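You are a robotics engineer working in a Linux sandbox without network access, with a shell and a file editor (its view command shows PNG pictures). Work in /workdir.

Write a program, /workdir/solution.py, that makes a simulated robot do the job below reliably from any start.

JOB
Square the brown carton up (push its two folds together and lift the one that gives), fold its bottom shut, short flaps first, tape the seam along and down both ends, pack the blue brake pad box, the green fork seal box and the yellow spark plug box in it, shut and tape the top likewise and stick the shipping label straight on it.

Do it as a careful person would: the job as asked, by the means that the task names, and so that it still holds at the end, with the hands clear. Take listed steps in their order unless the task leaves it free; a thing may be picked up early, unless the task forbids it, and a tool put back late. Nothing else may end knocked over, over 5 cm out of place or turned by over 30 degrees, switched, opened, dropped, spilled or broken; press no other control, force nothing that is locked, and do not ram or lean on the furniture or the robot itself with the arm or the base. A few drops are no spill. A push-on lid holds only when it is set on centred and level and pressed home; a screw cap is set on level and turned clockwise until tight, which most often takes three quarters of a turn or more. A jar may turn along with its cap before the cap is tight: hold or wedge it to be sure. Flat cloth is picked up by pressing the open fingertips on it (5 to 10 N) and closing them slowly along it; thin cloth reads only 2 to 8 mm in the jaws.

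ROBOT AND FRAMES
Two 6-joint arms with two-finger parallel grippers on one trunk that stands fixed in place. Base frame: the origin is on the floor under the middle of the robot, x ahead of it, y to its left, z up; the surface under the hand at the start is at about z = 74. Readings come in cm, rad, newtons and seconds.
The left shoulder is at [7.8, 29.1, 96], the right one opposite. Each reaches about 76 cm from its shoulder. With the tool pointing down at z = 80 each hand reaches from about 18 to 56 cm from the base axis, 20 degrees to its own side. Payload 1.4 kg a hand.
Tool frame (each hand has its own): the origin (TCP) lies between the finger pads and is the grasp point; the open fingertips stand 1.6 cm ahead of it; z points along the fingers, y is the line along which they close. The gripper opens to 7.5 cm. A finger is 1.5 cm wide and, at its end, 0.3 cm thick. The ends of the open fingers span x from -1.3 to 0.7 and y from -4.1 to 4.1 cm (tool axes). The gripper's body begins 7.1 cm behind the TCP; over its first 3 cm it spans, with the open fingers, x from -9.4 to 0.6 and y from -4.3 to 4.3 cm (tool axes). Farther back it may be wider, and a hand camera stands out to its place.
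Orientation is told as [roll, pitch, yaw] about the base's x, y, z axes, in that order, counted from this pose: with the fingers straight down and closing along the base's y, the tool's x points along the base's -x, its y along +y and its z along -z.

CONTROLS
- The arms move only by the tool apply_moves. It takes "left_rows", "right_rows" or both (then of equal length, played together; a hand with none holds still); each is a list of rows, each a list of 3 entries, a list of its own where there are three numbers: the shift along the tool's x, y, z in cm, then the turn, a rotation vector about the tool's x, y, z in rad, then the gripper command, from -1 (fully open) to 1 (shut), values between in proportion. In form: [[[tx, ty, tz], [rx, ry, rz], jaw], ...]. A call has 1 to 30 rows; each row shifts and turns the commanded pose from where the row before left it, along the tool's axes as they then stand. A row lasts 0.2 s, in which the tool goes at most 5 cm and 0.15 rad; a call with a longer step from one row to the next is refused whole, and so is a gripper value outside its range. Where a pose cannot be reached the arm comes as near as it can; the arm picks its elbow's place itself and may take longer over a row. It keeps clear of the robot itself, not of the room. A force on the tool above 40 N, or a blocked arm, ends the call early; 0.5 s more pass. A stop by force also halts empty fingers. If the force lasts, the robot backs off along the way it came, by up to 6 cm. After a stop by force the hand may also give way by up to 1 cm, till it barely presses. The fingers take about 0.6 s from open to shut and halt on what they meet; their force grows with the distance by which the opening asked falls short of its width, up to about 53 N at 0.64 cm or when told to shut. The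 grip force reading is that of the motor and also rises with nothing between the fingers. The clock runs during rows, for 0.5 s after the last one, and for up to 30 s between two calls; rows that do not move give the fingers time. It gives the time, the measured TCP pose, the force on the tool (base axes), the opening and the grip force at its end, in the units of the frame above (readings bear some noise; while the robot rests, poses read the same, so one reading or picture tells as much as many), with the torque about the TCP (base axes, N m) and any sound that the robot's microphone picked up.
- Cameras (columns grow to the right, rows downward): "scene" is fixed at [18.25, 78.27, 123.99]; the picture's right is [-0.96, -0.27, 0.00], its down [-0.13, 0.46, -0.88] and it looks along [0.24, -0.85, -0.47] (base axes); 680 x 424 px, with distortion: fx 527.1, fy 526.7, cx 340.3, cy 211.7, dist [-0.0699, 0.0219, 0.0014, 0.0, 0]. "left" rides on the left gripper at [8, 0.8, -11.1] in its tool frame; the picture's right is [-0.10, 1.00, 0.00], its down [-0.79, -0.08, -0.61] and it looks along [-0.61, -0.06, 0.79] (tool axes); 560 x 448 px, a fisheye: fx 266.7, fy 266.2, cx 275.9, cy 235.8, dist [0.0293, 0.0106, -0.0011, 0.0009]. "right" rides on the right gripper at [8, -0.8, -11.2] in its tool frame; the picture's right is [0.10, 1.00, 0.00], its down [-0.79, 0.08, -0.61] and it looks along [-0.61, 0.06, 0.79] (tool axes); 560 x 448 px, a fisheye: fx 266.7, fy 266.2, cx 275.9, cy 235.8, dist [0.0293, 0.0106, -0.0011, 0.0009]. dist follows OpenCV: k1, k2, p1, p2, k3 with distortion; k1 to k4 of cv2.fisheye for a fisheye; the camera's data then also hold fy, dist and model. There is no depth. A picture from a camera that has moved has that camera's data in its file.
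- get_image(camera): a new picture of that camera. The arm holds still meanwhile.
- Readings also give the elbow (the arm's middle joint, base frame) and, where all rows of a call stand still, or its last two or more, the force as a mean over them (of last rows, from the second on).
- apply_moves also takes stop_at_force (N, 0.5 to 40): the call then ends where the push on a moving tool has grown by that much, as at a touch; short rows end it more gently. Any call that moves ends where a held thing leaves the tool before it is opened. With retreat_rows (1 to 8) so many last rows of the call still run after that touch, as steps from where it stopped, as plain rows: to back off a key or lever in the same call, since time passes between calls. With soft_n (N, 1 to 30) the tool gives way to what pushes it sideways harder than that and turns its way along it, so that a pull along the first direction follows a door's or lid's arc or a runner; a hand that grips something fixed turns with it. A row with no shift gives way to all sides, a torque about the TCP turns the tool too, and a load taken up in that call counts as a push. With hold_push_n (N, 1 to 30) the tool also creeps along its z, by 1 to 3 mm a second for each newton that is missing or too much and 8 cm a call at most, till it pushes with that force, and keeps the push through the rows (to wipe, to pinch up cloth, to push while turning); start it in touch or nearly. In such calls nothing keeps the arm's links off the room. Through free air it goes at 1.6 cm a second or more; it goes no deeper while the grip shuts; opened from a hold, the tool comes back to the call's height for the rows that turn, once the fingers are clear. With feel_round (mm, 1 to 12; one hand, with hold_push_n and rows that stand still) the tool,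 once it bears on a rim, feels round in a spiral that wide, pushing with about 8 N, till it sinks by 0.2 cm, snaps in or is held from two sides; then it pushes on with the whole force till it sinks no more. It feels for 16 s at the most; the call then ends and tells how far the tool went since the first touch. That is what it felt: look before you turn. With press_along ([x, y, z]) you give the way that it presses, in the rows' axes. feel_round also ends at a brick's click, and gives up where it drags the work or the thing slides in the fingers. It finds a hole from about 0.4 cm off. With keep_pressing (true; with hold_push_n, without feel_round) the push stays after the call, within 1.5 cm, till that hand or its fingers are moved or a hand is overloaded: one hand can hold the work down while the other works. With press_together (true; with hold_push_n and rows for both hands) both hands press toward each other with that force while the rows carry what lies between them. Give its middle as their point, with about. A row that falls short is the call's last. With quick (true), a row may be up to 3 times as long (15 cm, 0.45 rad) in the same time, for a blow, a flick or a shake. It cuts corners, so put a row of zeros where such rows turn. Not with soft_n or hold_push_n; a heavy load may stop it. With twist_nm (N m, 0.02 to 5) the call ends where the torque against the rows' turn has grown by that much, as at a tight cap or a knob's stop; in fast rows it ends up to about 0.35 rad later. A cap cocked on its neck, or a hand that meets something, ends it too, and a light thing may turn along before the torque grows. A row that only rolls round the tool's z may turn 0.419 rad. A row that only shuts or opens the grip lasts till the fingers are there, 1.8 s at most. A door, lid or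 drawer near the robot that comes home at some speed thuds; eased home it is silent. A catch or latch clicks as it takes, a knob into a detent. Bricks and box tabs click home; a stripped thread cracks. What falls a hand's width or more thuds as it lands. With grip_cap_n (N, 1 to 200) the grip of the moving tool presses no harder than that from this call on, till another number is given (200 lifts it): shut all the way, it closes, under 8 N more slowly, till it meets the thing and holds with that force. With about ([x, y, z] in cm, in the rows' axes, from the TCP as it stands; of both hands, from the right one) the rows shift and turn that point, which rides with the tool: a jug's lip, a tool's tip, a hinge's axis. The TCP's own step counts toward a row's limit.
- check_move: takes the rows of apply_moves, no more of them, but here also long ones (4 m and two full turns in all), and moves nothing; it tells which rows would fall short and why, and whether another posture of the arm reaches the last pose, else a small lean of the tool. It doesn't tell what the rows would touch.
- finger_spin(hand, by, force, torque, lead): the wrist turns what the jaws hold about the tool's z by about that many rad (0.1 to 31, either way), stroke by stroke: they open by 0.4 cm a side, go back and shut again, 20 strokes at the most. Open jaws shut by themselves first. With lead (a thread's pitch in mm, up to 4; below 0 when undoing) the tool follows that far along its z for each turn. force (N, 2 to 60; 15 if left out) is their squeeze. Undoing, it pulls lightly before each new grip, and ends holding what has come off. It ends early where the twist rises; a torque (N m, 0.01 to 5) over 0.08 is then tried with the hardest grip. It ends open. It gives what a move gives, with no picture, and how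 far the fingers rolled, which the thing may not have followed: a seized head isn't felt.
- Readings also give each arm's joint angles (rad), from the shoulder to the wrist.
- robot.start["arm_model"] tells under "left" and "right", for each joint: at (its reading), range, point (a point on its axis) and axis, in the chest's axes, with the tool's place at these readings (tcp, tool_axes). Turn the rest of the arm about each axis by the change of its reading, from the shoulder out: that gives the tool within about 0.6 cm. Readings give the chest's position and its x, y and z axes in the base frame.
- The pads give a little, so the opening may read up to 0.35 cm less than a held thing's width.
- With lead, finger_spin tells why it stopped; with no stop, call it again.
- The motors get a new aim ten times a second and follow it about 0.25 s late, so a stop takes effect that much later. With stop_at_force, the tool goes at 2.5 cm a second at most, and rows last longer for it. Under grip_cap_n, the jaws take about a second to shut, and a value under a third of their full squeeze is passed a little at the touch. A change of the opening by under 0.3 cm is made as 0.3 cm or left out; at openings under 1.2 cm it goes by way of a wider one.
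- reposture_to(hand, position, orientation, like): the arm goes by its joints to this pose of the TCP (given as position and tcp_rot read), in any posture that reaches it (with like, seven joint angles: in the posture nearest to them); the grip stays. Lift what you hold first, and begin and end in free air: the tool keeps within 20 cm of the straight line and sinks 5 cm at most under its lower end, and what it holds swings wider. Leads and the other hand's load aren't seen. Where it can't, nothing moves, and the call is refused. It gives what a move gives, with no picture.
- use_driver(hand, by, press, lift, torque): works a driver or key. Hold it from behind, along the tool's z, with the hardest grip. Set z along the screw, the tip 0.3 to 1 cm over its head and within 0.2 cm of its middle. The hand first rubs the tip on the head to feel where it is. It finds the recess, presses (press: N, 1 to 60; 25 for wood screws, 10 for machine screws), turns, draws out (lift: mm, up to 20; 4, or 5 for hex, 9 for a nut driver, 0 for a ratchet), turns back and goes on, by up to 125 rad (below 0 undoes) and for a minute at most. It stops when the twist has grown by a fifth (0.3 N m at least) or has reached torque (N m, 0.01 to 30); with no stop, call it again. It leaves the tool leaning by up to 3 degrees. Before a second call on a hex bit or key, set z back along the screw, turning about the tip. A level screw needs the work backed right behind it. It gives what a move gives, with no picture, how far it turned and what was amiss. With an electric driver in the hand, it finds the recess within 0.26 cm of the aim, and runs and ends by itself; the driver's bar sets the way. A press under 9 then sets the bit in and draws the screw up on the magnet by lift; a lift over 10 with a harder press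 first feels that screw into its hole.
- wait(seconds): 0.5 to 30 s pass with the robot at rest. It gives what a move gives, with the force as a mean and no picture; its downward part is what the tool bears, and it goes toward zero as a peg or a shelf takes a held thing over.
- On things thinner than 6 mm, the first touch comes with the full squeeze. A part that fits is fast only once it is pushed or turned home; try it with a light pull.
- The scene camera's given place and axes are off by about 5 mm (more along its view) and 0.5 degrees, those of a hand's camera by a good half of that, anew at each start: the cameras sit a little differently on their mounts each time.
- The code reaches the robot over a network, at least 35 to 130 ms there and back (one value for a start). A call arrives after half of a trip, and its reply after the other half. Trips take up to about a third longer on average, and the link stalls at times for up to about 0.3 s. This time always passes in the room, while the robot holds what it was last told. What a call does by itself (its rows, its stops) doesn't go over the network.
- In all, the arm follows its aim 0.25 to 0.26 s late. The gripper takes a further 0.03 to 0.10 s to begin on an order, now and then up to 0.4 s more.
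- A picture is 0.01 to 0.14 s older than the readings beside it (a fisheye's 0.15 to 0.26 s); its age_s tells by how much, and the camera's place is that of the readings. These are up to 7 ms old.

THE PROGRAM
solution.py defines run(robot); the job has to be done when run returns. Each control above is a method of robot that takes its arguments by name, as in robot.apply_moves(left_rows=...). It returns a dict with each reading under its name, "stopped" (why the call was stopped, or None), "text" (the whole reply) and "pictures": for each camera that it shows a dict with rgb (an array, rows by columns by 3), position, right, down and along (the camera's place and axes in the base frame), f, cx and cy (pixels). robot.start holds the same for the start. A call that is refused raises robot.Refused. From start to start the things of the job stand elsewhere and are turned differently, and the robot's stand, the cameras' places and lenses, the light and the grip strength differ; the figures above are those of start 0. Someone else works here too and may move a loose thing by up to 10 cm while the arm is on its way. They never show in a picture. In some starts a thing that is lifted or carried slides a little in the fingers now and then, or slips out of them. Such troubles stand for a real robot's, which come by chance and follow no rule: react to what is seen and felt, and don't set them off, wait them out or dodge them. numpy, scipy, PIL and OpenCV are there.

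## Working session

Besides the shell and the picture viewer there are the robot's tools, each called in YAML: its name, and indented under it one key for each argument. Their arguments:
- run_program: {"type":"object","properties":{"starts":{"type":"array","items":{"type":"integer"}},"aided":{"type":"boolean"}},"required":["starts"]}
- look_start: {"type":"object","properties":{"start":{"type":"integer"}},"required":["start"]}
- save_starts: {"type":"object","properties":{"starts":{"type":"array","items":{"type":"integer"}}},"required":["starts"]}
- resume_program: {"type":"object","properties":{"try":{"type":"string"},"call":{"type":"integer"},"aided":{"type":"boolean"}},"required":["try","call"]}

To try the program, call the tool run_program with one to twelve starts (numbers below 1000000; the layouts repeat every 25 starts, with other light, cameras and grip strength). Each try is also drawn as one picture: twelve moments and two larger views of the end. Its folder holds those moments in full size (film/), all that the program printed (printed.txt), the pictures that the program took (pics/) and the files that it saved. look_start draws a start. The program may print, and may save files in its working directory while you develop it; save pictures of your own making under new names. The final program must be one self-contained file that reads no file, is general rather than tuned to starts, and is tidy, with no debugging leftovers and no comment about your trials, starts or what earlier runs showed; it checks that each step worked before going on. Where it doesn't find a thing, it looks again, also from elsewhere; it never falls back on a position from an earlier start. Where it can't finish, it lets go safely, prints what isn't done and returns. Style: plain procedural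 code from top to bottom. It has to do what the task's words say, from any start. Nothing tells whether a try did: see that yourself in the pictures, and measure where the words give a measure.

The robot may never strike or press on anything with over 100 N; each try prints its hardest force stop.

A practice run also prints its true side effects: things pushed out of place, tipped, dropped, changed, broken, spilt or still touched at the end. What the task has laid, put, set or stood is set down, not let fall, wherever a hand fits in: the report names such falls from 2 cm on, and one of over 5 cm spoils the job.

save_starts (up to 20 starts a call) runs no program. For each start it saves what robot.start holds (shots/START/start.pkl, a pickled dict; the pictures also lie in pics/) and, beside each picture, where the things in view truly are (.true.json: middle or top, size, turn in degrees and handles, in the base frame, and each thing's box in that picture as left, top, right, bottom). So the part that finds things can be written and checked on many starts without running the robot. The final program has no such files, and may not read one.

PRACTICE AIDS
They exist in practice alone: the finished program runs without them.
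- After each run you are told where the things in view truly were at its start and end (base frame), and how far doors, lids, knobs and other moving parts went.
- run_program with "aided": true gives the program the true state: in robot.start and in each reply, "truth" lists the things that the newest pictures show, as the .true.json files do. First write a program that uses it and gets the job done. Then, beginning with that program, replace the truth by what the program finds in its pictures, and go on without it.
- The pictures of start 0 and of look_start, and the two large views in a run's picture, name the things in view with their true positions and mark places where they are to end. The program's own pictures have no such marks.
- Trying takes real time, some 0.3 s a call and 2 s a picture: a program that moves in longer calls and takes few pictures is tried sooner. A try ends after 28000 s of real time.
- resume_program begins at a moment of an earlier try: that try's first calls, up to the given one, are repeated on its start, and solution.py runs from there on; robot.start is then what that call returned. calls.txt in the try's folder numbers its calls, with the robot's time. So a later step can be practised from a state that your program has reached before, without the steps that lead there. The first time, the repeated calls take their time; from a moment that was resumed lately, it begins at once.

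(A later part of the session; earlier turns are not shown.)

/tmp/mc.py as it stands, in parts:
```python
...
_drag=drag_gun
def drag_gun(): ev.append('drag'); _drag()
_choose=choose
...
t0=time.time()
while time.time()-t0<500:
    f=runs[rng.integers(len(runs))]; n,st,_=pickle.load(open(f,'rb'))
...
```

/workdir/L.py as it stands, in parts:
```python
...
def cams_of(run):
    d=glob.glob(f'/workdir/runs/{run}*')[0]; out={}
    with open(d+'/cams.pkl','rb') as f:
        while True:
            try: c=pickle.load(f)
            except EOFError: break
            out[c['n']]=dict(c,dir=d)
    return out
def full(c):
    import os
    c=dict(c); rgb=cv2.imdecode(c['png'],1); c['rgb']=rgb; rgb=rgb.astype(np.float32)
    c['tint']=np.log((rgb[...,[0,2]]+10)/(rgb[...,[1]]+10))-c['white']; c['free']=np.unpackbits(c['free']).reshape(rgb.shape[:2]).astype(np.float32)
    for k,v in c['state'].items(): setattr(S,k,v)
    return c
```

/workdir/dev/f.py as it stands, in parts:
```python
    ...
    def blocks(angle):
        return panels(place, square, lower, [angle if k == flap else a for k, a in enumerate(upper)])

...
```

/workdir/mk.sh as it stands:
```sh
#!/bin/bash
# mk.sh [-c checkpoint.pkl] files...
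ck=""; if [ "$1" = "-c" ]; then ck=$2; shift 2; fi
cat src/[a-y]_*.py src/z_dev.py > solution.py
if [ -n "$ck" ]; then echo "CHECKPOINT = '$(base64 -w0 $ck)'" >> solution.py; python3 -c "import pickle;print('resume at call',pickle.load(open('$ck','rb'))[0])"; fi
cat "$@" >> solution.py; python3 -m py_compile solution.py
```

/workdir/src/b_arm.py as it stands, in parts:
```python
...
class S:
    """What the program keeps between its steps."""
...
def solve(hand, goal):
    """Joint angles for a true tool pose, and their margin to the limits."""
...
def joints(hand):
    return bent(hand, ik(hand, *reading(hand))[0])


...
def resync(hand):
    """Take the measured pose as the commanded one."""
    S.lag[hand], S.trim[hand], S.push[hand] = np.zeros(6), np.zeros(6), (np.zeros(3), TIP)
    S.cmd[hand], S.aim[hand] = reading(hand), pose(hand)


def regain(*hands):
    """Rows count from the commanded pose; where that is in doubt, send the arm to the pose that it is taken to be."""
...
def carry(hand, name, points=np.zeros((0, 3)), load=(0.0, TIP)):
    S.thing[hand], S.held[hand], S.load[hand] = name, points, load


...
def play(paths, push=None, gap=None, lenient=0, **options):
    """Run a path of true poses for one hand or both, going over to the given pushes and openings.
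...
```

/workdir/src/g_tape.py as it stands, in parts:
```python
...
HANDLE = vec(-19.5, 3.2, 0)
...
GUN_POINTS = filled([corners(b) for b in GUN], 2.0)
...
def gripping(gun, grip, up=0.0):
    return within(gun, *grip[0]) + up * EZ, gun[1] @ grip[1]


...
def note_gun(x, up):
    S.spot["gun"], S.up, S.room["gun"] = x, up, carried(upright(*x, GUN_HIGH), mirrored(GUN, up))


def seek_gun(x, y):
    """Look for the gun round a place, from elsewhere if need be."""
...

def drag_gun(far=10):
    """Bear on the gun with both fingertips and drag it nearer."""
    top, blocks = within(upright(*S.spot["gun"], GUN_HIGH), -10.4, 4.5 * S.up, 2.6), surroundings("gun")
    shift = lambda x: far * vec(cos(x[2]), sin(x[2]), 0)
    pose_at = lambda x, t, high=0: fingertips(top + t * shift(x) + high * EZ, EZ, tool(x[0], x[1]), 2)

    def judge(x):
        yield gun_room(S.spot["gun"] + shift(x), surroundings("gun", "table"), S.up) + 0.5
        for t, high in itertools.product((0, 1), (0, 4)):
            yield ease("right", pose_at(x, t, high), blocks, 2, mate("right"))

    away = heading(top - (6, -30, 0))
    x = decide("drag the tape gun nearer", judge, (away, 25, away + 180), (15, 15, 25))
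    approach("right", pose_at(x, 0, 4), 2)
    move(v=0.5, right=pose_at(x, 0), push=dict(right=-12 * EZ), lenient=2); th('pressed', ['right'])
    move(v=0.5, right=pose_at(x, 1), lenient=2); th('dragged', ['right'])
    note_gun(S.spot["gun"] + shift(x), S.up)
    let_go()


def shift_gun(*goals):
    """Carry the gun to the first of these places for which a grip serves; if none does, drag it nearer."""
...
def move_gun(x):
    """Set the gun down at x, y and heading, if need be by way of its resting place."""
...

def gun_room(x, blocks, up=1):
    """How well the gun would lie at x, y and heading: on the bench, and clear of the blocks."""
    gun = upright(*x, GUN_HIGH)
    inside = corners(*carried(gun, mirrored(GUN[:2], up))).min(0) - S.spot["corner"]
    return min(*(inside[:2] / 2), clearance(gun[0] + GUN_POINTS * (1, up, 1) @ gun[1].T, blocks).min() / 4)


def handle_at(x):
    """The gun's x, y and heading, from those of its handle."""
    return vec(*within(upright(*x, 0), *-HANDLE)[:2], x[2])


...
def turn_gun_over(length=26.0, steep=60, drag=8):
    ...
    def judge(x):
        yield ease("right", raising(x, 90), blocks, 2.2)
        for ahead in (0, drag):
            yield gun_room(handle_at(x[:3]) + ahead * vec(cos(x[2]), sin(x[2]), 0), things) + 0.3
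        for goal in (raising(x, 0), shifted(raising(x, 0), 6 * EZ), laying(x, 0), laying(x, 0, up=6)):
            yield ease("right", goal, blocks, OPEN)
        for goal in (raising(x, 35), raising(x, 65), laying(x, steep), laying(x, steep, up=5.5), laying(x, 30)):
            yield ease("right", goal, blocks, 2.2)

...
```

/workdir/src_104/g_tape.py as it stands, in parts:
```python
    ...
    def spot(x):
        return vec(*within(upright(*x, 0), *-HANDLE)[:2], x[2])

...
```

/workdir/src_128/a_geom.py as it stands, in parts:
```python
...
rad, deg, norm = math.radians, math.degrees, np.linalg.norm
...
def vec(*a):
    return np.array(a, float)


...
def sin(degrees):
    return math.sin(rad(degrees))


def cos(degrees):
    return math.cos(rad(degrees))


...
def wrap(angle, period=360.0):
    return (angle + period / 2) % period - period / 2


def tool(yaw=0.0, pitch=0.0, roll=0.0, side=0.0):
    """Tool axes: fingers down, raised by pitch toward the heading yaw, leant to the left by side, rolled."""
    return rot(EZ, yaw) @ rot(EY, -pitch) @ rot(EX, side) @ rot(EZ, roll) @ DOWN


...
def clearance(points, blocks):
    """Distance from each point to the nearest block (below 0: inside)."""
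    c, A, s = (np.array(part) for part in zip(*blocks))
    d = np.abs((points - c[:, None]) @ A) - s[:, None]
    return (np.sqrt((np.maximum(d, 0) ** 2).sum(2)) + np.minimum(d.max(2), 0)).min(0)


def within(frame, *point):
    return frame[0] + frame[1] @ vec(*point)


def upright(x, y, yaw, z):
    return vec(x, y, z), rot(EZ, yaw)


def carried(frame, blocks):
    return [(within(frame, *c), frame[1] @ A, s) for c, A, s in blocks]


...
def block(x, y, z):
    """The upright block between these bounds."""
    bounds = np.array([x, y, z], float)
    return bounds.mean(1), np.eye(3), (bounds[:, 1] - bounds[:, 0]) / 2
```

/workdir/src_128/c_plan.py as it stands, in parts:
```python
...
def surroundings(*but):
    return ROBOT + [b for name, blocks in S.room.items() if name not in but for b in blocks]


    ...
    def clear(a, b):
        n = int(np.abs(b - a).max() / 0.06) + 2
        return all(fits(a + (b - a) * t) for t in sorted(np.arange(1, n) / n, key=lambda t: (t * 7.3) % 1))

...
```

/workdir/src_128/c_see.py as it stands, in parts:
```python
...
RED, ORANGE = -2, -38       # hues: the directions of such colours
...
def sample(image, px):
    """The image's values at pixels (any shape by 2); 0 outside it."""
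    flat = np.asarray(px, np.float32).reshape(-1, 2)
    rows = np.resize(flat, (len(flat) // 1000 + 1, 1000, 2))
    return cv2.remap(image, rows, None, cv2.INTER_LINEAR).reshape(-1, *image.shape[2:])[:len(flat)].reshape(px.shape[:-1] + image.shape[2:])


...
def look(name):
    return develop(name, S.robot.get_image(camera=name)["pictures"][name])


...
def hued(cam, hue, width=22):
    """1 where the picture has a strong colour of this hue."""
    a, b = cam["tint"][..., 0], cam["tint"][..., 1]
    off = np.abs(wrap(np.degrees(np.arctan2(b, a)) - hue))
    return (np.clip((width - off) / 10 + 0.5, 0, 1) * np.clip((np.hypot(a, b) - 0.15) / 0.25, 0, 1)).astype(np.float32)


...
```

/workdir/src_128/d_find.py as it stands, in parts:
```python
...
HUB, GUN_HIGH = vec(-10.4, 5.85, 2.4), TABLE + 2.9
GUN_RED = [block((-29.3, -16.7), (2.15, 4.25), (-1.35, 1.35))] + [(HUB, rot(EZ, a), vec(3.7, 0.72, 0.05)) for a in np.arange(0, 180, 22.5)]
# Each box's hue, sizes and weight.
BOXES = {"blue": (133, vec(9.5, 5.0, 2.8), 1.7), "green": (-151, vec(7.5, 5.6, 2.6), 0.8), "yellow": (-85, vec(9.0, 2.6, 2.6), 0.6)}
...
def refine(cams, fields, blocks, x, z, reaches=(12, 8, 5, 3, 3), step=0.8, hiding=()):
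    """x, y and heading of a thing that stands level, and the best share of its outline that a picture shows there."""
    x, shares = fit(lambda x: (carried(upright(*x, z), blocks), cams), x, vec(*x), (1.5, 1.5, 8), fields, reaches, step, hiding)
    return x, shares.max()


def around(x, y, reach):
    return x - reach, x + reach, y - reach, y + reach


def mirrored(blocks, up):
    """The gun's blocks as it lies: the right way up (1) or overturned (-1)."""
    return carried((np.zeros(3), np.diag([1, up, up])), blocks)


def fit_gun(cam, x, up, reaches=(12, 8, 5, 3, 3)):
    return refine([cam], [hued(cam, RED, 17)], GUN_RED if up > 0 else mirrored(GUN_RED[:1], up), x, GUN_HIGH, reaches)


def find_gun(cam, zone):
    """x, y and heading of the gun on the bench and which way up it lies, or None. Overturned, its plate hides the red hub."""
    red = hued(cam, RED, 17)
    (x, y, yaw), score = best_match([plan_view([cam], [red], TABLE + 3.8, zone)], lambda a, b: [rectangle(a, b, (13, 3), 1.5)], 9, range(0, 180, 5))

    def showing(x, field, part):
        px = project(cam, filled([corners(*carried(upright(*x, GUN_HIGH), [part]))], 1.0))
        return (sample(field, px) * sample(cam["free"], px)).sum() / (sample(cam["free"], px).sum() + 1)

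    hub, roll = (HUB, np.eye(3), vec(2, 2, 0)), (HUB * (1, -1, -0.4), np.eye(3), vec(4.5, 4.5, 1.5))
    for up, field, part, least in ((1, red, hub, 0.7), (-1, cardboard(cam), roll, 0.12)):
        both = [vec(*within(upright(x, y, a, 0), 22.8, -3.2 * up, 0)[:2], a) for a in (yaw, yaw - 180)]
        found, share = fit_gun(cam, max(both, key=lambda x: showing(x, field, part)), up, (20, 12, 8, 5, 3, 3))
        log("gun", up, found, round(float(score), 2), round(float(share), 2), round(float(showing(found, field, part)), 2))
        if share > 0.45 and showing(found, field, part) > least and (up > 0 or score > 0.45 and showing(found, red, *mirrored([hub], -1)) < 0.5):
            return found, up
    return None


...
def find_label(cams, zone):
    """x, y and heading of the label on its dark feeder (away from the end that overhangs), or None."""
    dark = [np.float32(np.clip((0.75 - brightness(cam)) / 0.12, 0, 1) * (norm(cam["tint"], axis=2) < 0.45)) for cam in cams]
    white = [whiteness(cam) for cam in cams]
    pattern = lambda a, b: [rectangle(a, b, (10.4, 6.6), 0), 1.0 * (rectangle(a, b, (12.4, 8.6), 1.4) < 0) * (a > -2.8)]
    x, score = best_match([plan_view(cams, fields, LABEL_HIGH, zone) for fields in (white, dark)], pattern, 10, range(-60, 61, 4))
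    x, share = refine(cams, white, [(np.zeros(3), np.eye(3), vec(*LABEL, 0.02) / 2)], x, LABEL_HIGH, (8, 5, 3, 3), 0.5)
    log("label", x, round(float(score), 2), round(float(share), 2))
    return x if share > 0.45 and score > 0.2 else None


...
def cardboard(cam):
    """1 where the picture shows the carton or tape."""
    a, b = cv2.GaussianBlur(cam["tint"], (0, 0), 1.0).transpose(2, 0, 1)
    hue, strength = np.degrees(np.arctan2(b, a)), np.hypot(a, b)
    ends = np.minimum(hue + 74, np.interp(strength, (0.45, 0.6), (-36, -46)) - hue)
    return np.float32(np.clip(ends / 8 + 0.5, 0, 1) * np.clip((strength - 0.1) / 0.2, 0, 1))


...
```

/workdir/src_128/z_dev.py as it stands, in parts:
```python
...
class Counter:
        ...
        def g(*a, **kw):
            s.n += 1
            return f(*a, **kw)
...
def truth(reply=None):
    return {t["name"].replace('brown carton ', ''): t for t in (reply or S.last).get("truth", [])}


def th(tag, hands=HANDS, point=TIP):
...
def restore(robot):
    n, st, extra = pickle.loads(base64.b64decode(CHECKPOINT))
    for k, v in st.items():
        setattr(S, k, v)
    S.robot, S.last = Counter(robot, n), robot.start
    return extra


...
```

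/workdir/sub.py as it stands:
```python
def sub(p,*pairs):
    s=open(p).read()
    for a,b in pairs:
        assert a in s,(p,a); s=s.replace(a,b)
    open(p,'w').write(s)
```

View /workdir/v/a.png

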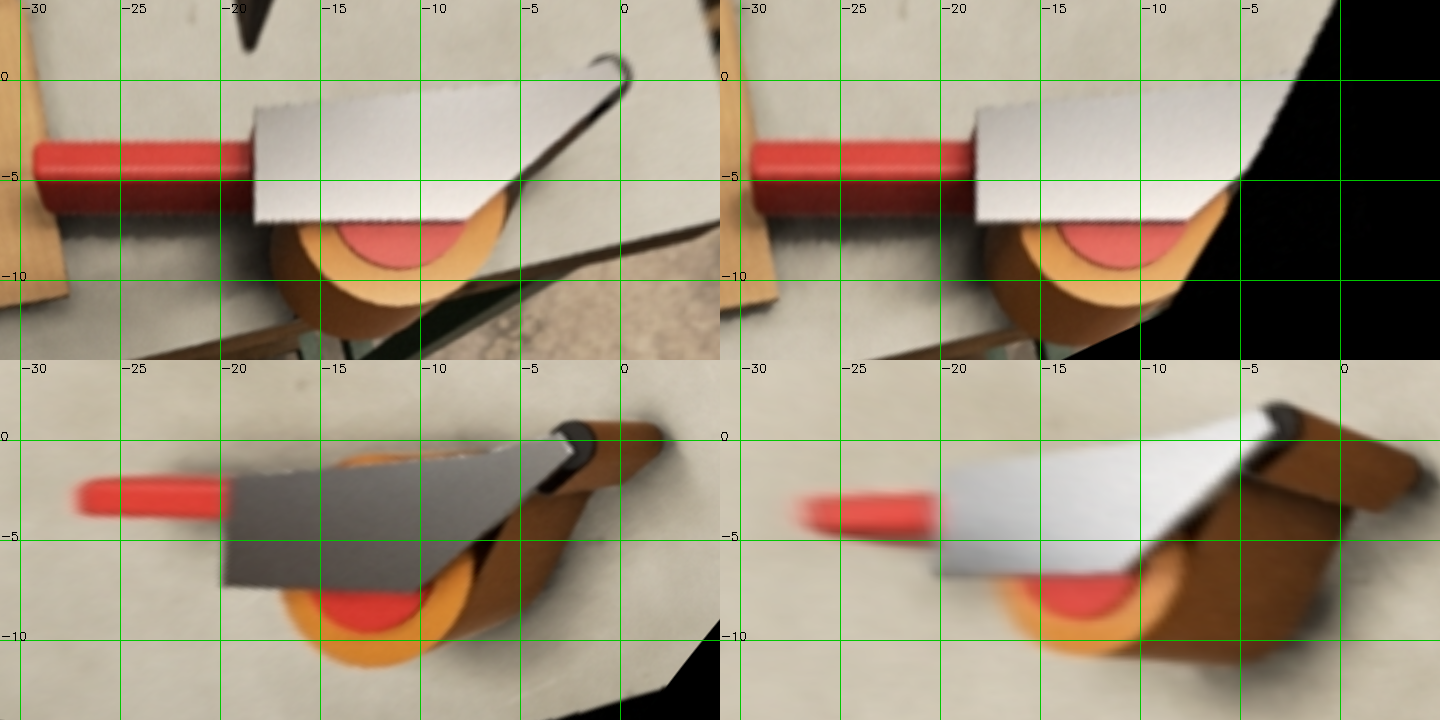

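```bash
cd /workdir; sed -n 145,215p src/c_see.py; grep -l "^gun -1" runs/*/log.txt | tr '\n' ' '
```

```text
def edge_samples(blocks, step):
    """Points on the blocks' edges: block number, place in half sizes, and the axis that the edge runs along."""
    out = []
    for k, (_, _, s) in enumerate(blocks):
        for i in np.flatnonzero(s > 0.6):
            for t in np.linspace(-1, 1, int(2 * s[i] / step) + 3)[1:-1]:
                out += [(k, *np.roll((t, a, b), i), i) for a in (-1, 1) for b in (-1, 1)]
    out = np.array(out)
    return out[:, 0].astype(int), out[:, 1:4], out[:, 4].astype(int)


def edge_points(blocks, samples):
    k, u, i = samples
    c, A, s = (np.array(part) for part in zip(*blocks))
    return c[k] + np.einsum("nij,nj->ni", A[k], u * s[k]), A[k, :, i]


def outline(cam, blocks, points, tangents, hiding=()):
    """Which edge points lie on the blocks' visible outline, with their pixels and outward normals."""
    px = project(cam, points)
    n = unit((project(cam, points + 0.05 * tangents) - px)[:, ::-1] * (1, -1) + 1e-9)
    toward = points - cam["position"]
    i = np.flatnonzero((sample(cam["free"], px) > 0.9) & (unit(toward) @ cam["axes"][:, 2] > 0.2)
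                       & (depth(cam["position"], unit(toward), hiding) > norm(toward, axis=1)))
    hit = [np.isfinite(depth(cam["position"], rays(cam, px[i] + k * n[i]), blocks)) for k in (-2.5, -0.08, 0.08, 2.5)]
    way = 1 * (hit[0] & hit[1] & ~hit[2] & ~hit[3]) - 1 * (~hit[0] & ~hit[1] & hit[2] & hit[3])
    i, way = i[way != 0], way[way != 0]
    return i, px[i], n[i] * way[:, None]


def find_steps(cam, field, px, n, reach):
    """How far along the normals the field falls most, and by how much."""
    s = np.arange(-reach - 3, reach + 3.01, 0.5)
    spots = px[:, None] + s[None, :, None] * n[:, None]
    along = (n[:, ::-1] * (1, -1))[:, None]
    profile = sum(sample(field, spots + k * along) for k in (-1, 0, 1)) / 3
    fall = cv2.filter2D(profile, -1, np.float32([[1, 2, 3, 3, 2, 0, -2, -3, -3, -2, -1]]) / 11) * (sample(cam["free"], spots) > 0.9)
    fall, s = fall[:, 5:-5], s[5:-5]
    k = (fall * (1 - 0.3 * (s / reach) ** 2))[:, 1:-1].argmax(1) + 1
    a, b, c = (fall[np.arange(len(k)), k + d] for d in (-1, 0, 1))
    return s[k] + 0.5 * np.clip((c - a) / (2 * np.maximum(2 * b - a - c, 1e-6)), -1, 1), b


def fit(build, x, prior, spread, fields, reaches=(12, 12, 7, 4, 3, 3), step=1.2, hiding=()):
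    """Fit build(x) = (blocks, pictures) to the outlines in the fields. Gives x, and each picture's share of outline met."""
    x, spread = np.array(x, float), np.asarray(spread, float)
    samples = edge_samples(build(x)[0], step)
    for reach in reaches:
        blocks, cams = build(x)
        points, tangents = edge_points(blocks, samples)
        found, shares = [], []
        for cam, field in zip(cams, fields):
            i, px, n = outline(cam, blocks, points, tangents, hiding)
            off, height = find_steps(cam, field, px, n, reach) if len(i) else (np.zeros(0), np.zeros(0))
            good = height > 0.25
            found.append((i[good], px[good], n[good], off[good]))
            shares.append(np.sum(good & (np.abs(off) < 1.6)) / max(len(i), 12))
        slopes = []
        for d in np.diag(spread * 1e-3):
            blocks, cams = build(x + d)
            points = edge_points(blocks, samples)[0]
            slopes.append(np.concatenate([((project(cam, points[i]) - px) * n).sum(1) for cam, (i, px, n, _) in zip(cams, found)]) / 1e-3)
        J, off = np.array(slopes).T, np.concatenate([f[3] for f in found])
        dx, scale = np.zeros(len(x)), max(0.8, reach / 3)
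        for _ in range(4):
            w = 1 / (1 + ((off - J @ dx) / scale) ** 2) ** 2 / scale**2
            dx = np.linalg.solve(J.T @ (w[:, None] * J) + np.eye(len(x)), J.T @ (w * off) + (prior - x) / spread)
        x = x + dx * spread
    return x, np.array(shares)


runs/119_start307/log.txt runs/120_start307/log.txt runs/121_start307/log.txt runs/122_start307/log.txt runs/123_start307/log.txt runs/128_start414/log.txt runs/132_start414/log.txt 
```

```bash
cd /workdir; cat > /tmp/ed.py <<'EOF'
from sub import sub
sub('src/d_find.py',
('''# Each box's hue''','''PLATE = block((-17.7, -5), (1, 7), (2.6, 2.9))
# Each box's hue'''),
('''np.diag([1, up, up])''','''np.diag([1, up, 1])'''),
('''    return refine([cam], [hued(cam, RED, 17)], GUN_RED if up > 0 else mirrored(GUN_RED[:1], up), x, GUN_HIGH, reaches)
''','''    """Fit the gun's red handle and hub. Overturned, it hides them in part under its side plate."""
    for _ in range(1 if up > 0 else 2):
        plate = [] if up > 0 else carried(upright(*x, GUN_HIGH), mirrored([PLATE], up))
        x, share = refine([cam], [hued(cam, RED, 17)], mirrored(GUN_RED, up), x, GUN_HIGH, reaches, hiding=plate)
    return x, share
'''),
(''' or None. Overturned, its plate hides the red hub."""''',''' or None."""'''),
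('''    def showing(x, field, part):''','''    def showing(x, part):'''),
('''(sample(field, px) * sample(cam["free"], px)).sum()''','''(sample(red, px) * sample(cam["free"], px)).sum()'''),
('''    hub, roll = (HUB, np.eye(3), vec(2, 2, 0)), (HUB * (1, -1, -0.4), np.eye(3), vec(4.5, 4.5, 1.5))
    for up, field, part, least in ((1, red, hub, 0.7), (-1, cardboard(cam), roll, 0.12)):
''','''    for up, hub, least in ((1, (HUB, np.eye(3), vec(2, 2, 0)), 0.7), (-1, (HUB * (1, -1.4, 1), np.eye(3), vec(4, 2, 0)), 0.15)):
'''),
('key=lambda x: showing(x, field, part)','key=lambda x: showing(x, hub)'),
('round(float(showing(found, field, part)), 2))','round(float(showing(found, hub)), 2))'),
('''showing(found, field, part) > least and (up > 0 or score > 0.45 and showing(found, red, *mirrored([hub], -1)) < 0.5):''','''showing(found, hub) > least and (up > 0 or score > 0.45):'''),
)
EOF
PYTHONPATH=. python3 /tmp/ed.py; cat > /tmp/v.py <<'EOF'
exec(open('/workdir/L.py').read())
out=[]
def log(*a): out.append(a)
for run in '119_start307 120_start307 121_start307 122_start307 123_start307 128_start414 132_start414'.split():
    for k,c in cams_of(run).items():
        if c['name']!='right': continue
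        T=[t for n,t in c['truth'].items() if 'gun' in n or 'tape' in n]
        if not T or T[0]['tilt']<170 or T[0]['centre'][2]>78: continue
        t=T[0]; x=vec(*within(upright(*t['centre'][:2],t['yaw'],0),14.63,4.58,0)[:2],t['yaw'])
        c=full(c); out.clear(); f=find_gun(c,around(*t['centre'][:2],33)); g,sh=fit_gun(c,x+(0.5,0.5,1),-1)
        e=lambda g:(g-x)*(1,1,0)+(0,0,wrap(g[2]-x[2]))
        print(run[:3],k,round(norm(c['position']-t['centre'])),f and (e(f[0]).round(1),f[1]),out[-1][3:],'| refit',e(g).round(1),round(sh,2))
EOF
python3 /tmp/v.py
```

```text
121 377 28 None (0.83, 0.75, 0.07) | refit [1.  0.1 2.4] 0.75
121 380 34 (array([1. , 0. , 2.9]), -1) (0.76, 0.75, 0.2) | refit [1.  0.  2.9] 0.75
121 384 28 (array([ 0.1, -0.2,  0.5]), -1) (0.75, 0.84, 0.23) | refit [ 0.1 -0.2  0.5] 0.84
122 371 28 None (0.83, 0.66, 0.06) | refit [ 0.8 -0.   2.2] 0.75
122 374 34 (array([1. , 0. , 2.9]), -1) (0.77, 0.77, 0.15) | refit [1.  0.  2.9] 0.77
122 378 28 None (0.76, 0.8, 0.15) | refit [0.1 0.1 0.6] 0.8
123 377 28 None (0.83, 0.65, 0.06) | refit [ 0.2 -0.6  0.9] 0.67
123 380 34 (array([1. , 0.1, 2.9]), -1) (0.76, 0.77, 0.21) | refit [1.  0.1 2.9] 0.77
123 384 28 None (0.73, 0.82, 0.06) | refit [0.2 0.1 0.7] 0.82
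128 438 34 None (0.58, 0.7, 0.15) | refit [ 0.9 -0.5  1.4] 0.7
128 472 35 (array([ 0.9, -0.6,  1.2]), -1) (0.57, 0.75, 0.17) | refit [ 0.9 -0.6  1.2] 0.75
132 163 33 (array([1.3, 1. , 1.4]), -1) (0.68, 0.82, 0.17) | refit [1.3 1.  1.4] 0.84
132 172 42 None (0.46, 0.18, 0.14) | refit [1.1 0.9 1.3] 0.71
132 175 41 (array([1. , 1. , 0.9]), -1) (0.66, 0.86, 0.27) | refit [1.  1.  0.9] 0.88
132 177 15 None (0.72, 0.49, 0.0) | refit [1.1 0.8 0.5] 0.64
```

```bash
cd /workdir; sed -i 's/vec(4, 2, 0)), 0.15))/vec(4, 2, 0)), 0.04))/; s/(up > 0 or score > 0.45)/(up > 0 or min(score, share) > 0.55)/' src/d_find.py; python3 /tmp/v.py | cut -c1-90; cat > /tmp/v2.py <<'EOF'
exec(open('/workdir/L.py').read())
import collections
out=[]; cnt=collections.Counter()
def log(*a): out.append(a)
for run in '128_start402 128_start404 128_start408 128_start411 128_start417'.split():
    for k,c in cams_of(run).items():
        if c['name']!='right' or c['state']['thing'].get('right') or 'gun' not in c['state']['spot']: continue
        x=c['state']['spot']['gun']; c=full(c); out.clear()
        try: f=find_gun(c,around(*within(upright(*x,0),-14,3,0)[:2],33))
        except Exception as e: print(run,k,repr(e)); continue
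        r='none' if not f else 'ok' if f[1]==1 and norm(f[0][:2]-x[:2])<3 else 'WRONG'
        cnt[r]+=1
        if r=='WRONG': print(run,k,f,x,out[-1][3:])
print(cnt)
EOF
timeout 550 python3 /tmp/v2.py
```

```text
121 377 28 (array([1. , 0.1, 2.4]), -1) (0.83, 0.75, 0.07) | refit [1.  0.1 2.4] 0.75
121 380 34 (array([1. , 0. , 2.9]), -1) (0.76, 0.75, 0.2) | refit [1.  0.  2.9] 0.75
121 384 28 (array([ 0.1, -0.2,  0.5]), -1) (0.75, 0.84, 0.23) | refit [ 0.1 -0.2  0.5] 0.8
122 371 28 (array([ 0.1, -0.7,  0.9]), -1) (0.83, 0.66, 0.06) | refit [ 0.8 -0.   2.2] 0.7
122 374 34 (array([1. , 0. , 2.9]), -1) (0.77, 0.77, 0.15) | refit [1.  0.  2.9] 0.77
122 378 28 (array([0.1, 0.1, 0.6]), -1) (0.76, 0.8, 0.15) | refit [0.1 0.1 0.6] 0.8
123 377 28 (array([ 0.2, -0.6,  0.8]), -1) (0.83, 0.65, 0.06) | refit [ 0.2 -0.6  0.9] 0.6
123 380 34 (array([1. , 0.1, 2.9]), -1) (0.76, 0.77, 0.21) | refit [1.  0.1 2.9] 0.77
123 384 28 (array([0.2, 0.1, 0.7]), -1) (0.73, 0.82, 0.06) | refit [0.2 0.1 0.7] 0.82
128 438 34 (array([ 0.9, -0.5,  1.4]), -1) (0.58, 0.7, 0.15) | refit [ 0.9 -0.5  1.4] 0.7
128 472 35 (array([ 0.9, -0.6,  1.2]), -1) (0.57, 0.75, 0.17) | refit [ 0.9 -0.6  1.2] 0.7
132 163 33 (array([1.3, 1. , 1.4]), -1) (0.68, 0.82, 0.17) | refit [1.3 1.  1.4] 0.84
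132 172 42 None (0.46, 0.18, 0.14) | refit [1.1 0.9 1.3] 0.71
132 175 41 (array([1. , 1. , 0.9]), -1) (0.66, 0.86, 0.27) | refit [1.  1.  0.9] 0.88
132 177 15 None (0.72, 0.49, 0.0) | refit [1.1 0.8 0.5] 0.64
Counter({'none': 328, 'ok': 57})
```

```bash
cd /workdir; sed -i 's/(up > 0 or min(score, share) > 0.55)/(up > 0 or score > 0.45 and share > 0.55)/' src/d_find.py; cat > dev/drag2.py <<'EOF'

def gl(tag):
    log(tag, S.spot['gun'], S.up, [(t['centre'], t['yaw'], t['tilt']) for k, t in truth().items() if 'gun' in k or 'tape' in k][:2])

def run(robot):
    restore(robot)
    again = lambda: seek_gun(*within(upright(*S.spot["gun"], 0), -14, 3 * S.up, 0)[:2])
    try:
        seek_gun(39, -60); gl('e')
        shift_gun(vec(*within(upright(*S.spot["rest"], 0), 0, 2 * HANDLE[1], 0)[:2], S.spot["rest"][2])); again(); gl('h')
        drag_gun(); gl('f'); again(); gl('g')
        shift_gun(vec(*within(upright(*S.spot["rest"], 0), 0, 2 * HANDLE[1], 0)[:2], S.spot["rest"][2])); again(); gl('h')
        move_gun(S.spot['rest']); gl('i')
    except Trouble as t:
        log('FAILED', t)
EOF
./mk.sh -c runs/132_start414/ck_spoilt.pkl dev/drag2.py
```

```text
resume at call 163
```

resume_program:
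  try: "132_start414"
  call: 163
  aided: true

```text
start 414: the program ran to its end; ended at 446 s after 74 calls; force stops 0; side effects: pc gun is still touched; picture: runs/133_start414/film.png
truly, at the start (base frame, cm): brown carton middle [52.3, -20.9, 74.2], turned -93.0 degrees; blue brake pad box middle [51.0, 21.0, 75.8], turned -7.0 degrees; brown carton inside top [47.9, -20.7, 81.8], turned -93.0 degrees; green fork seal box middle [48.8, 6.3, 75.7], turned -8.0 degrees; yellow spark plug box middle [50.4, 13.5, 75.7], turned -6.0 degrees; shipping label middle [65.0, 8.0, 81.5], turned -86.0 degrees; brown carton left bottom flap middle [44.0, -16.9, 74.8], turned to 0.0 degrees (shut 90.0, open 0.0); brown carton front bottom flap middle [43.4, -20.4, 74.2], turned to 0.0 degrees (shut 90.0, open 0.0); brown carton left wall middle [52.5, -17.4, 74.8], turned to 2.0 degrees (shut 90.0, open 0.0); brown carton back bottom flap middle [42.6, -35.4, 75.1], turned to 0.0 degrees (shut 90.0, open 0.0); brown carton back wall middle [51.5, -35.9, 75.1], turned to 178.0 degrees (shut 90.0, open 0.0); brown carton left top flap middle [61.0, -17.8, 74.8], turned to 0.0 degrees (shut 90.0, open 0.0); brown carton front top flap middle [61.2, -21.4, 74.2], turned to 0.0 degrees (shut 90.0, open 0.0); orange spares tray middle [50.0, 13.6, 74.7], turned -97.0 degrees; brown carton back top flap middle [60.4, -36.3, 75.1], turned to 0.0 degrees (shut 90.0, open 0.0)
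truly, at the end (base frame, cm): brown carton middle [52.3, -20.9, 74.2], turned -93.0 degrees; blue brake pad box middle [51.0, 21.0, 75.8], turned -7.0 degrees; brown carton inside top [47.9, -20.6, 81.8], turned -93.0 degrees; green fork seal box middle [48.8, 6.3, 75.7], turned -8.0 degrees; yellow spark plug box middle [50.4, 13.5, 75.7], turned -6.0 degrees; shipping label middle [65.0, 8.0, 81.5], turned -86.0 degrees; red tape gun middle [57.9, -65.2, 85.9], turned 19.0 degrees; brown carton back top flap middle [60.4, -36.3, 75.1], turned to 0.0 degrees (shut 90.0, open 0.0); brown carton back wall middle [51.5, -35.9, 75.1], turned to 178.0 degrees (shut 90.0, open 0.0); brown carton back bottom flap middle [42.6, -35.4, 75.1], turned to 0.4 degrees (shut 90.0, open 0.0); orange spares tray middle [50.0, 13.6, 74.7], turned -97.0 degrees
truly, parts that move: brown carton left bottom flap turns from 90 (shut) to 0 (open) degrees: 0 at the start, 0 to 0 on the way, 0 at the end; brown carton front bottom flap turns from 90 (shut) to 0 (open) degrees: 0 at the start, 0 to 0 on the way, 0 at the end; brown carton left wall turns from 90 (shut) to 0 (open) degrees: 2 at the start, 2 to 2 on the way, 2 at the end; brown carton back bottom flap turns from 90 (shut) to 0 (open) degrees: 0 at the start, 0 to 0.4 on the way, 0.4 at the end; brown carton back wall turns from 90 (shut) to 0 (open) degrees: 178 at the start, 178 to 178 on the way, 178 at the end; brown carton left top flap turns from 90 (shut) to 0 (open) degrees: 0 at the start, 0 to 0 on the way, 0 at the end; brown carton front top flap turns from 90 (shut) to 0 (open) degrees: 0 at the start, 0 to 0 on the way, 0 at the end; brown carton back top flap turns from 90 (shut) to 0 (open) degrees: 0 at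 the start, 0 to 0 on the way, 0 at the end
```

```bash
cd /workdir; cut -c1-170 runs/$(ls runs | tail -1)/log.txt | sed 's/\[52.3, -20.9, 74.2\] -93.0 0//' | head -60
```

```text
gun 1 [ 50.84 -30.1   77.16] 0.66 0.44 0.0
gun -1 [  41.24  -74.39 -101.61] 0.66 0.82 0.15
e [  41.24  -74.39 -101.61] -1 [([38.8, -60.2, 76.9], -103.0, 180)]
take 0 [29.92  0.01  0.12] 1.0
gun again [-0.69 -0.88 -1.51] 0.8043478260869565
gun    #178  lw=2 R[ 41.7 -56.9  78.5] e[ 0.  -0.4 -0.2] F[ 1  0 -6] g2.2 d3.7/5
put    #184   R[ 40.6 -69.4  75.7] e[-0.2  0.3  0.1] F[-2  2  2] g2.2 d1.6/1
gun 1 [ 59.45 -65.82  19.47] 0.77 0.37 0.0
gun -1 [ 57.09 -59.69  19.82] 0.77 0.74 0.09
h [ 57.09 -59.69  19.82] -1 [([45.2, -69.9, 76.7], 21.0, 175)]
decide drag the tape gun nearer [-41.04  27.72 114.65] 1.0
pressed#194  rw=2 R[ 48.1 -67.   79.9] e[-1.2  0.9 -0. ] F[ 0  2 19] g2.0 d8.4/10
dragged#195  rw=2 R[ 45.6 -60.3  80. ] e[ 0.4 -1.4  0.1] F[ 3 -4  8] g2.0 d6.9/13
f [ 52.92 -50.61  19.82] -1 [([42.6, -63.7, 76.7], 21.0, 174)]
gun 1 [ 56.78 -59.73  18.53] 0.75 0.51 0.0
gun -1 [ 54.51 -53.52  19.04] 0.75 0.84 0.11
g [ 54.51 -53.52  19.04] -1 [([42.6, -63.7, 76.7], 21.0, 174)]
take 0 [29.92  0.01  0.12] 1.0
gun again [-0.49 -0.26  1.73] 0.75
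gun    #207  rw=2 R[ 37.9 -63.4  78.5] e[ 0.1 -0.1 -0.1] F[ 1  1 -6] g2.2 d4.1/6
put    #212  rw=2 R[ 40.3 -69.6  76. ] e[-0.5  0.2  0.3] F[-2  2  5] g2.2 d2.3/1
gun 1 [ 59.48 -66.14  18.25] 0.79 0.35 0.0
gun -1 [ 57.16 -59.98  18.66] 0.79 0.69 0.09
h [ 57.16 -59.98  18.66] -1 [([45.1, -69.9, 76.7], 20.0, 175)]
gun 1 [ 59.6  -65.47  19.72] 0.8 0.38 0.0
gun -1 [ 57.69 -60.18  17.6 ] 0.8 0.67 0.15
turn over [ 47.92 -62.2   96.79  51.76   7.38 -68.59 -29.95] 0.31634910958784557
gun again [0.36 0.73 2.75] 0.6071428571428571
raised #229  rw=2 R[ 42.2 -57.9 100. ] e[-0.3  0.9 -1.8] F[ 2 -2 -2] g2.2 d4.7/10
raised #230  rw=2 R[ 46.8 -49.  104.3] e[ 0.4  0.3 -0.2] F[-3 -1 -6] g2.2 d2.4/6
tilted #234 [52.3, -20.9, 74.6] -93.0 2 rw=2 R[ 46.7 -49.2  99.2] e[ 0.3 -0.3  0.9] F[5 0 0] g2.2 d1.5/2
   !! 235 ['0.1/1', '19.8/27'] stopped in row 30 (right hand): the arm was blocked; the commanded pose is now the measured one
regain left True 0.0/0
regain right True 0.1/0
FAILED a move was stopped in row 30 (right hand): the arm was blocked; the commanded pose is now the measured one
```

```bash
cd /workdir; cat > /tmp/ed.py <<'EOF'
from sub import sub
sub('src/g_tape.py',
('''def gun_room(x, blocks, up=1):
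    """How well the gun would lie at x, y and heading: on the bench, and clear of the blocks."""''','''def gun_room(x, blocks, up=1, berth=0.0):
    """How well the gun would lie at x, y and heading: on the bench, and clear of the blocks."""'''),
('''clearance(gun[0] + GUN_POINTS * (1, up, 1) @ gun[1].T, blocks).min() / 4)''','''(clearance(gun[0] + GUN_POINTS * (1, up, 1) @ gun[1].T, blocks).min() - berth) / 4)'''),
('''vec(cos(x[2]), sin(x[2]), 0), things) + 0.3''','''vec(cos(x[2]), sin(x[2]), 0), things, berth=3) + 0.3'''),
('''surroundings("gun", "table"), S.up) + 0.5''','''surroundings("gun", "table"), S.up, 3) + 0.3'''),
('''def drag_gun(far=10):''','''def drag_gun(far=12):'''),
('''    note_gun(S.spot["gun"] + shift(x), S.up)
''','''    note_gun(S.spot["gun"] + 0.7 * shift(x), S.up)
'''),
)
EOF
PYTHONPATH=. python3 /tmp/ed.py; sed -i 's/^def drag_gun(): ev/def drag_gun(): ev/' /tmp/mc.py; sed -i 's/while time.time()-t0<500/while time.time()-t0<300/' /tmp/mc.py; (python3 /tmp/mc.py 1 > /tmp/mc1.txt 2>&1 &) ; python3 /tmp/mc.py 2 > /tmp/mc2.txt 2>&1; sleep 10; cat /tmp/mc1.txt /tmp/mc2.txt | sed 's/.*\[\(.*\)\] /\1 /' | sort | uniq -c; grep -hv " ok$" /tmp/mc1.txt /tmp/mc2.txt | head; ls runs/133_start414/film | tail -2
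```

```text
     11  ok
      2 'drag' ok
      1 'drag' there is no room to drag the tape gun nearer
      3 'drag', 'drag' there is no room to drag the tape gun nearer
      2 'drag', 'drag', 'drag' there is no room to drag the tape gun nearer
      1 'drag', 'drag', 'drag', 'drag' there is no room to drag the tape gun nearer
      1 'drag', 'drag', 'put' ok
      4 'drag', 'put' ok
      1 'drag', 'put', 'turn' ok
      2 'drag', 'put', 'turn', 'put' ok
      1 'drag', 'turn' ok
      4 'drag', 'turn', 'put' ok
     75 'put' ok
      7 'put', 'put', 'put', 'put', 'put' no
      8 'put', 'turn' ok
      8 'put', 'turn', 'put' ok
     13 'turn' ok
      1 'turn', 'drag', 'put' ok
     49 'turn', 'put' ok
start415 -1 [ 62. -65.] 92 ['put', 'put', 'put', 'put', 'put'] no
start404 1 [ 55. -52.] 218 ['drag', 'drag'] there is no room to drag the tape gun nearer
start404 1 [ 61. -67.] 221 ['drag', 'drag', 'drag', 'drag'] there is no room to drag the tape gun nearer
start404 -1 [ 58. -65.] 60 ['put', 'put', 'put', 'put', 'put'] no
start407 1 [ 54. -62.] 218 ['drag', 'drag', 'drag'] there is no room to drag the tape gun nearer
start404 1 [ 56. -61.] 195 ['drag', 'drag'] there is no room to drag the tape gun nearer
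start404 1 [ 58. -65.] 216 ['drag', 'drag', 'drag'] there is no room to drag the tape gun nearer
start404 -1 [ 60. -48.] 139 ['put', 'put', 'put', 'put', 'put'] no
start407 1 [ 54. -47.] 232 ['drag'] there is no room to drag the tape gun nearer
start404 -1 [ 52. -51.] 321 ['put', 'put', 'put', 'put', 'put'] no
10_407s.png
11_446s.png
```

View /workdir/runs/133_start414/film.png

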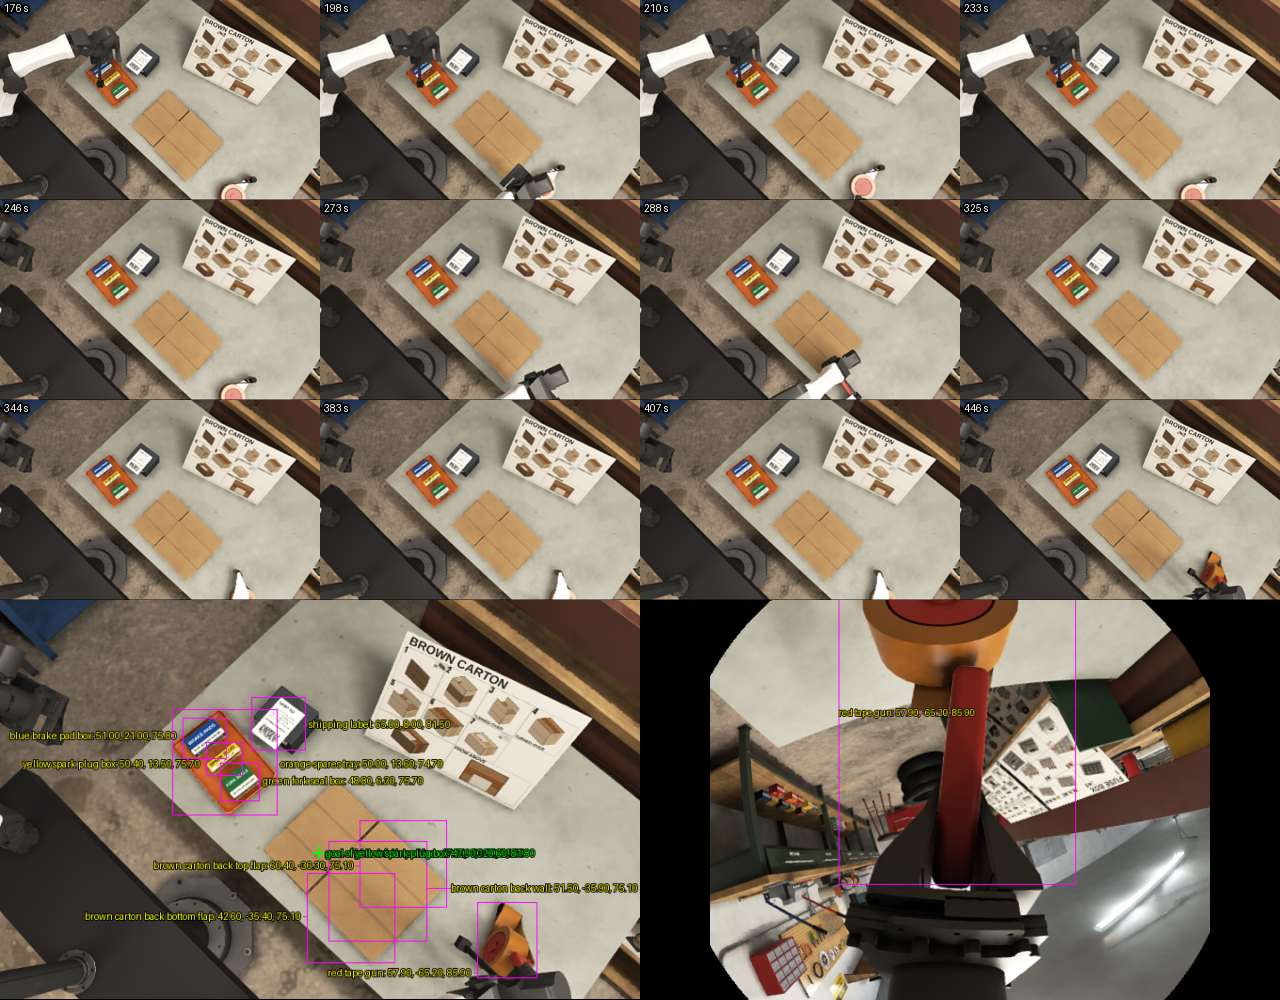

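```bash
cd /workdir; tail -8 runs/133_start414/calls.txt | cut -c1-400; grep -n "def release_gun" -B2 -A12 src/g_tape.py | head -5
```

```text
230 427.8 s apply_moves
231 430.3 s wait
232 432.1 s apply_moves
233 434.4 s apply_moves
234 437.2 s apply_moves
235 444.3 s apply_moves
236 445.1 s reposture_to
237 445.8 s reposture_to
91-
92-
93:def release_gun(x):
94-    """Press the gun onto the bench at x, y and heading, and let go of it."""
95-    gun = upright(*x, GUN_HIGH)
```

```bash
cd /workdir; grep -h "decide set the gun down" runs/12[68]_*/log.txt | awk '{print $NF}' | sort -n | tr '\n' ' '; cat > dev/drag3.py <<'EOF'

def run(robot):
    restore(robot); S.up = -1
    x = vec(47.92, -62.2, 96.79, 51.76, 7.38, -68.59, -29.95); length, steep, drag, rolled = 26, 60, 8, 0
    def grip(x, angle, tilt=90 - steep):
        point = vec(drag * angle / steep - length * cos(angle), HANDLE[1], length * sin(angle))
        return point, tool(0, np.interp(angle, (0, steep), (x[6], x[5] + tilt)), 180 - rolled)
    def laying(x, *how, up=0.0):
        return gripping(upright(*handle_at(x[:3]), GUN_HIGH), grip(x, *how), up)
    resync('right'); S.gap['right'] = 0; S.lost.add('right'); regain('right')
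    carry("right", "gun", load=(0.5, np.zeros(3)))
    for a in range(60, 10, -5):
        play(dict(right=[laying(x, angle) for angle in np.linspace(a, a - 5, 4)])); look('right'); th(str(a - 5), ['right']); log('     ', np.degrees(solve('right', S.aim['right'])[0]).round(), np.degrees(joints('right')).round(), [(t['centre'], t['yaw'], t['tilt']) for k, t in truth().items() if 'gun' in k])
EOF
./mk.sh -c runs/132_start414/ck_spoilt.pkl dev/drag3.py
```

```text
0.75 1.0 1.0 1.0 1.0 1.0 1.0 1.0 1.0 1.0 1.0 1.0 1.0 1.0 1.0 1.0 1.0 1.0 1.0 1.0 1.0 1.0 1.0 resume at call 163
```

resume_program:
  try: "133_start414"
  call: 234
  aided: true

```text
start 414: the program crashed; ended at 450 s after 16 calls; force stops 0; side effects: pc gun is still touched; picture: runs/134_start414/film.png
truly, at the start (base frame, cm): brown carton middle [52.3, -20.9, 74.2], turned -93.0 degrees; blue brake pad box middle [51.0, 21.0, 75.8], turned -7.0 degrees; brown carton inside top [47.9, -20.7, 81.8], turned -93.0 degrees; green fork seal box middle [48.8, 6.3, 75.7], turned -8.0 degrees; yellow spark plug box middle [50.4, 13.5, 75.7], turned -6.0 degrees; shipping label middle [65.0, 8.0, 81.5], turned -86.0 degrees; brown carton left bottom flap middle [44.0, -16.9, 74.8], turned to 0.0 degrees (shut 90.0, open 0.0); brown carton front bottom flap middle [43.4, -20.4, 74.2], turned to 0.0 degrees (shut 90.0, open 0.0); brown carton left wall middle [52.5, -17.4, 74.8], turned to 2.0 degrees (shut 90.0, open 0.0); brown carton back bottom flap middle [42.6, -35.4, 75.1], turned to 0.0 degrees (shut 90.0, open 0.0); brown carton back wall middle [51.5, -35.9, 75.1], turned to 178.0 degrees (shut 90.0, open 0.0); brown carton left top flap middle [61.0, -17.8, 74.8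], turned to 0.0 degrees (shut 90.0, open 0.0); brown carton front top flap middle [61.2, -21.4, 74.2], turned to 0.0 degrees (shut 90.0, open 0.0); orange spares tray middle [50.0, 13.6, 74.7], turned -97.0 degrees; brown carton back top flap middle [60.4, -36.3, 75.1], turned to 0.0 degrees (shut 90.0, open 0.0)
truly, at the end (base frame, cm): brown carton middle [52.3, -20.9, 74.2], turned -93.0 degrees; blue brake pad box middle [51.0, 21.0, 75.8], turned -7.0 degrees; brown carton inside top [47.9, -20.6, 81.8], turned -93.0 degrees; green fork seal box middle [48.8, 6.3, 75.7], turned -8.0 degrees; yellow spark plug box middle [50.4, 13.5, 75.7], turned -6.0 degrees; shipping label middle [65.0, 8.0, 81.5], turned -86.0 degrees; red tape gun middle [56.7, -63.5, 86.3], turned 22.0 degrees; brown carton back wall middle [51.5, -35.9, 75.1], turned to 178.0 degrees (shut 90.0, open 0.0); brown carton back top flap middle [60.4, -36.3, 75.1], turned to 0.0 degrees (shut 90.0, open 0.0); brown carton back bottom flap middle [42.6, -35.4, 75.1], turned to 0.4 degrees (shut 90.0, open 0.0); orange spares tray middle [50.0, 13.6, 74.7], turned -97.0 degrees
truly, parts that move: brown carton left bottom flap turns from 90 (shut) to 0 (open) degrees: 0 at the start, 0 to 0 on the way, 0 at the end; brown carton front bottom flap turns from 90 (shut) to 0 (open) degrees: 0 at the start, 0 to 0 on the way, 0 at the end; brown carton left wall turns from 90 (shut) to 0 (open) degrees: 2 at the start, 2 to 2 on the way, 2 at the end; brown carton back bottom flap turns from 90 (shut) to 0 (open) degrees: 0 at the start, 0 to 0.4 on the way, 0.4 at the end; brown carton back wall turns from 90 (shut) to 0 (open) degrees: 178 at the start, 178 to 178 on the way, 178 at the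 end; brown carton left top flap turns from 90 (shut) to 0 (open) degrees: 0 at the start, 0 to 0 on the way, 0 at the end; brown carton front top flap turns from 90 (shut) to 0 (open) degrees: 0 at the start, 0 to 0 on the way, -0 at the end; brown carton back top flap turns from 90 (shut) to 0 (open) degrees: 0 at the start, 0 to 0 on the way, 0 at the end
Traceback (most recent call last):
  File "solution.py", line 2596, in run
    play(dict(right=[laying(x, angle) for angle in np.linspace(a, a - 5, 4)])); look('right'); th(str(a - 5), ['right']); log('     ', np.degrees(solve('right', S.aim['right'])[0]).round(), np.degrees(joints('right')).round(), [(t['centre'], t['yaw'], t['tilt']) for k, t in truth().items() if 'gun' in k])
    ~~~~^^^^^^^^^^^^^^^^^^^^^^^^^^^^^^^^^^^^^^^^^^^^^^^^^^^^^^^^^^^^^^^^^^^^^^
  File "solution.py", line 403, in play
    raise Trouble("a move was " + stop)
<run_path>.Trouble: a move was stopped in row 4 (right hand): the arm was blocked; the commanded pose is now the measured one
```

```bash
cd /workdir; cut -c1-170 runs/$(ls runs | tail -1)/log.txt | sed 's/\[52.3, -20.9, 74.2\] -93.0 0//' | head -60
```

```text
regain right True 0.1/0
55     #166 [52.3, -20.9, 74.6] -93.0 2 lw=2 R[ 47.9 -52.2  98.7] e[ 1.3 -0.7  1.6] F[-2  0  3] g2.2 d2.3/6
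      [-19.  29.  71.  63. 125.  56.] [-19.  28.  70.  61. 124.  58.] [([46.5, -49.4, 89.4], 63.0, 81)]
50     #168 [52.3, -20.9, 74.6] -93.0 2 lw=2 R[ 48.7 -54.4  98.2] e[ 1.8 -0.4  2.5] F[-4  1  3] g2.2 d2.8/6
      [-22.  32.  70.  60. 123.  53.] [-22.  30.  68.  57. 122.  55.] [([47.6, -51.4, 88.9], 58.0, 81)]
45     #170   R[ 49.9 -56.8  97.5] e[ 2.7 -0.6  3.4] F[-3  1  4] g2.2 d4.0/9
      [-25.  35.  69.  57. 121.  50.] [-25.  33.  67.  53. 120.  52.] [([49.3, -53.8, 88.3], 49.0, 81)]
40     #172   R[ 51.2 -59.3  97. ] e[ 3.7 -0.9  4.6] F[-4  2  6] g2.2 d5.5/12
      [-27.  38.  68.  54. 120.  48.] [-27.  35.  65.  49. 118.  51.] [([51.1, -56.3, 87.9], 40.0, 82)]
35     #174   R[ 52.4 -61.8  96.4] e[ 4.7 -1.4  5.8] F[-3  3  6] g2.2 d7.1/16
      [-30.  41.  66.  52. 119.  45.] [-30.  38.  63.  44. 116.  50.] [([53.0, -58.9, 87.4], 32.0, 82)]
30     #176   R[ 53.6 -64.1  95.7] e[ 5.6 -1.8  7. ] F[-3  3  7] g2.2 d8.6/19
      [-32.  45.  64.  50. 117.  44.] [-32.  41.  61.  40. 114.  49.] [([54.9, -61.3, 86.8], 26.0, 83)]
   !! 177 ['0.1/0', '11.0/24'] stopped in row 4 (right hand): the arm was blocked; the commanded pose is now the measured one
regain left True 0.0/0
regain right True 0.1/0
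```

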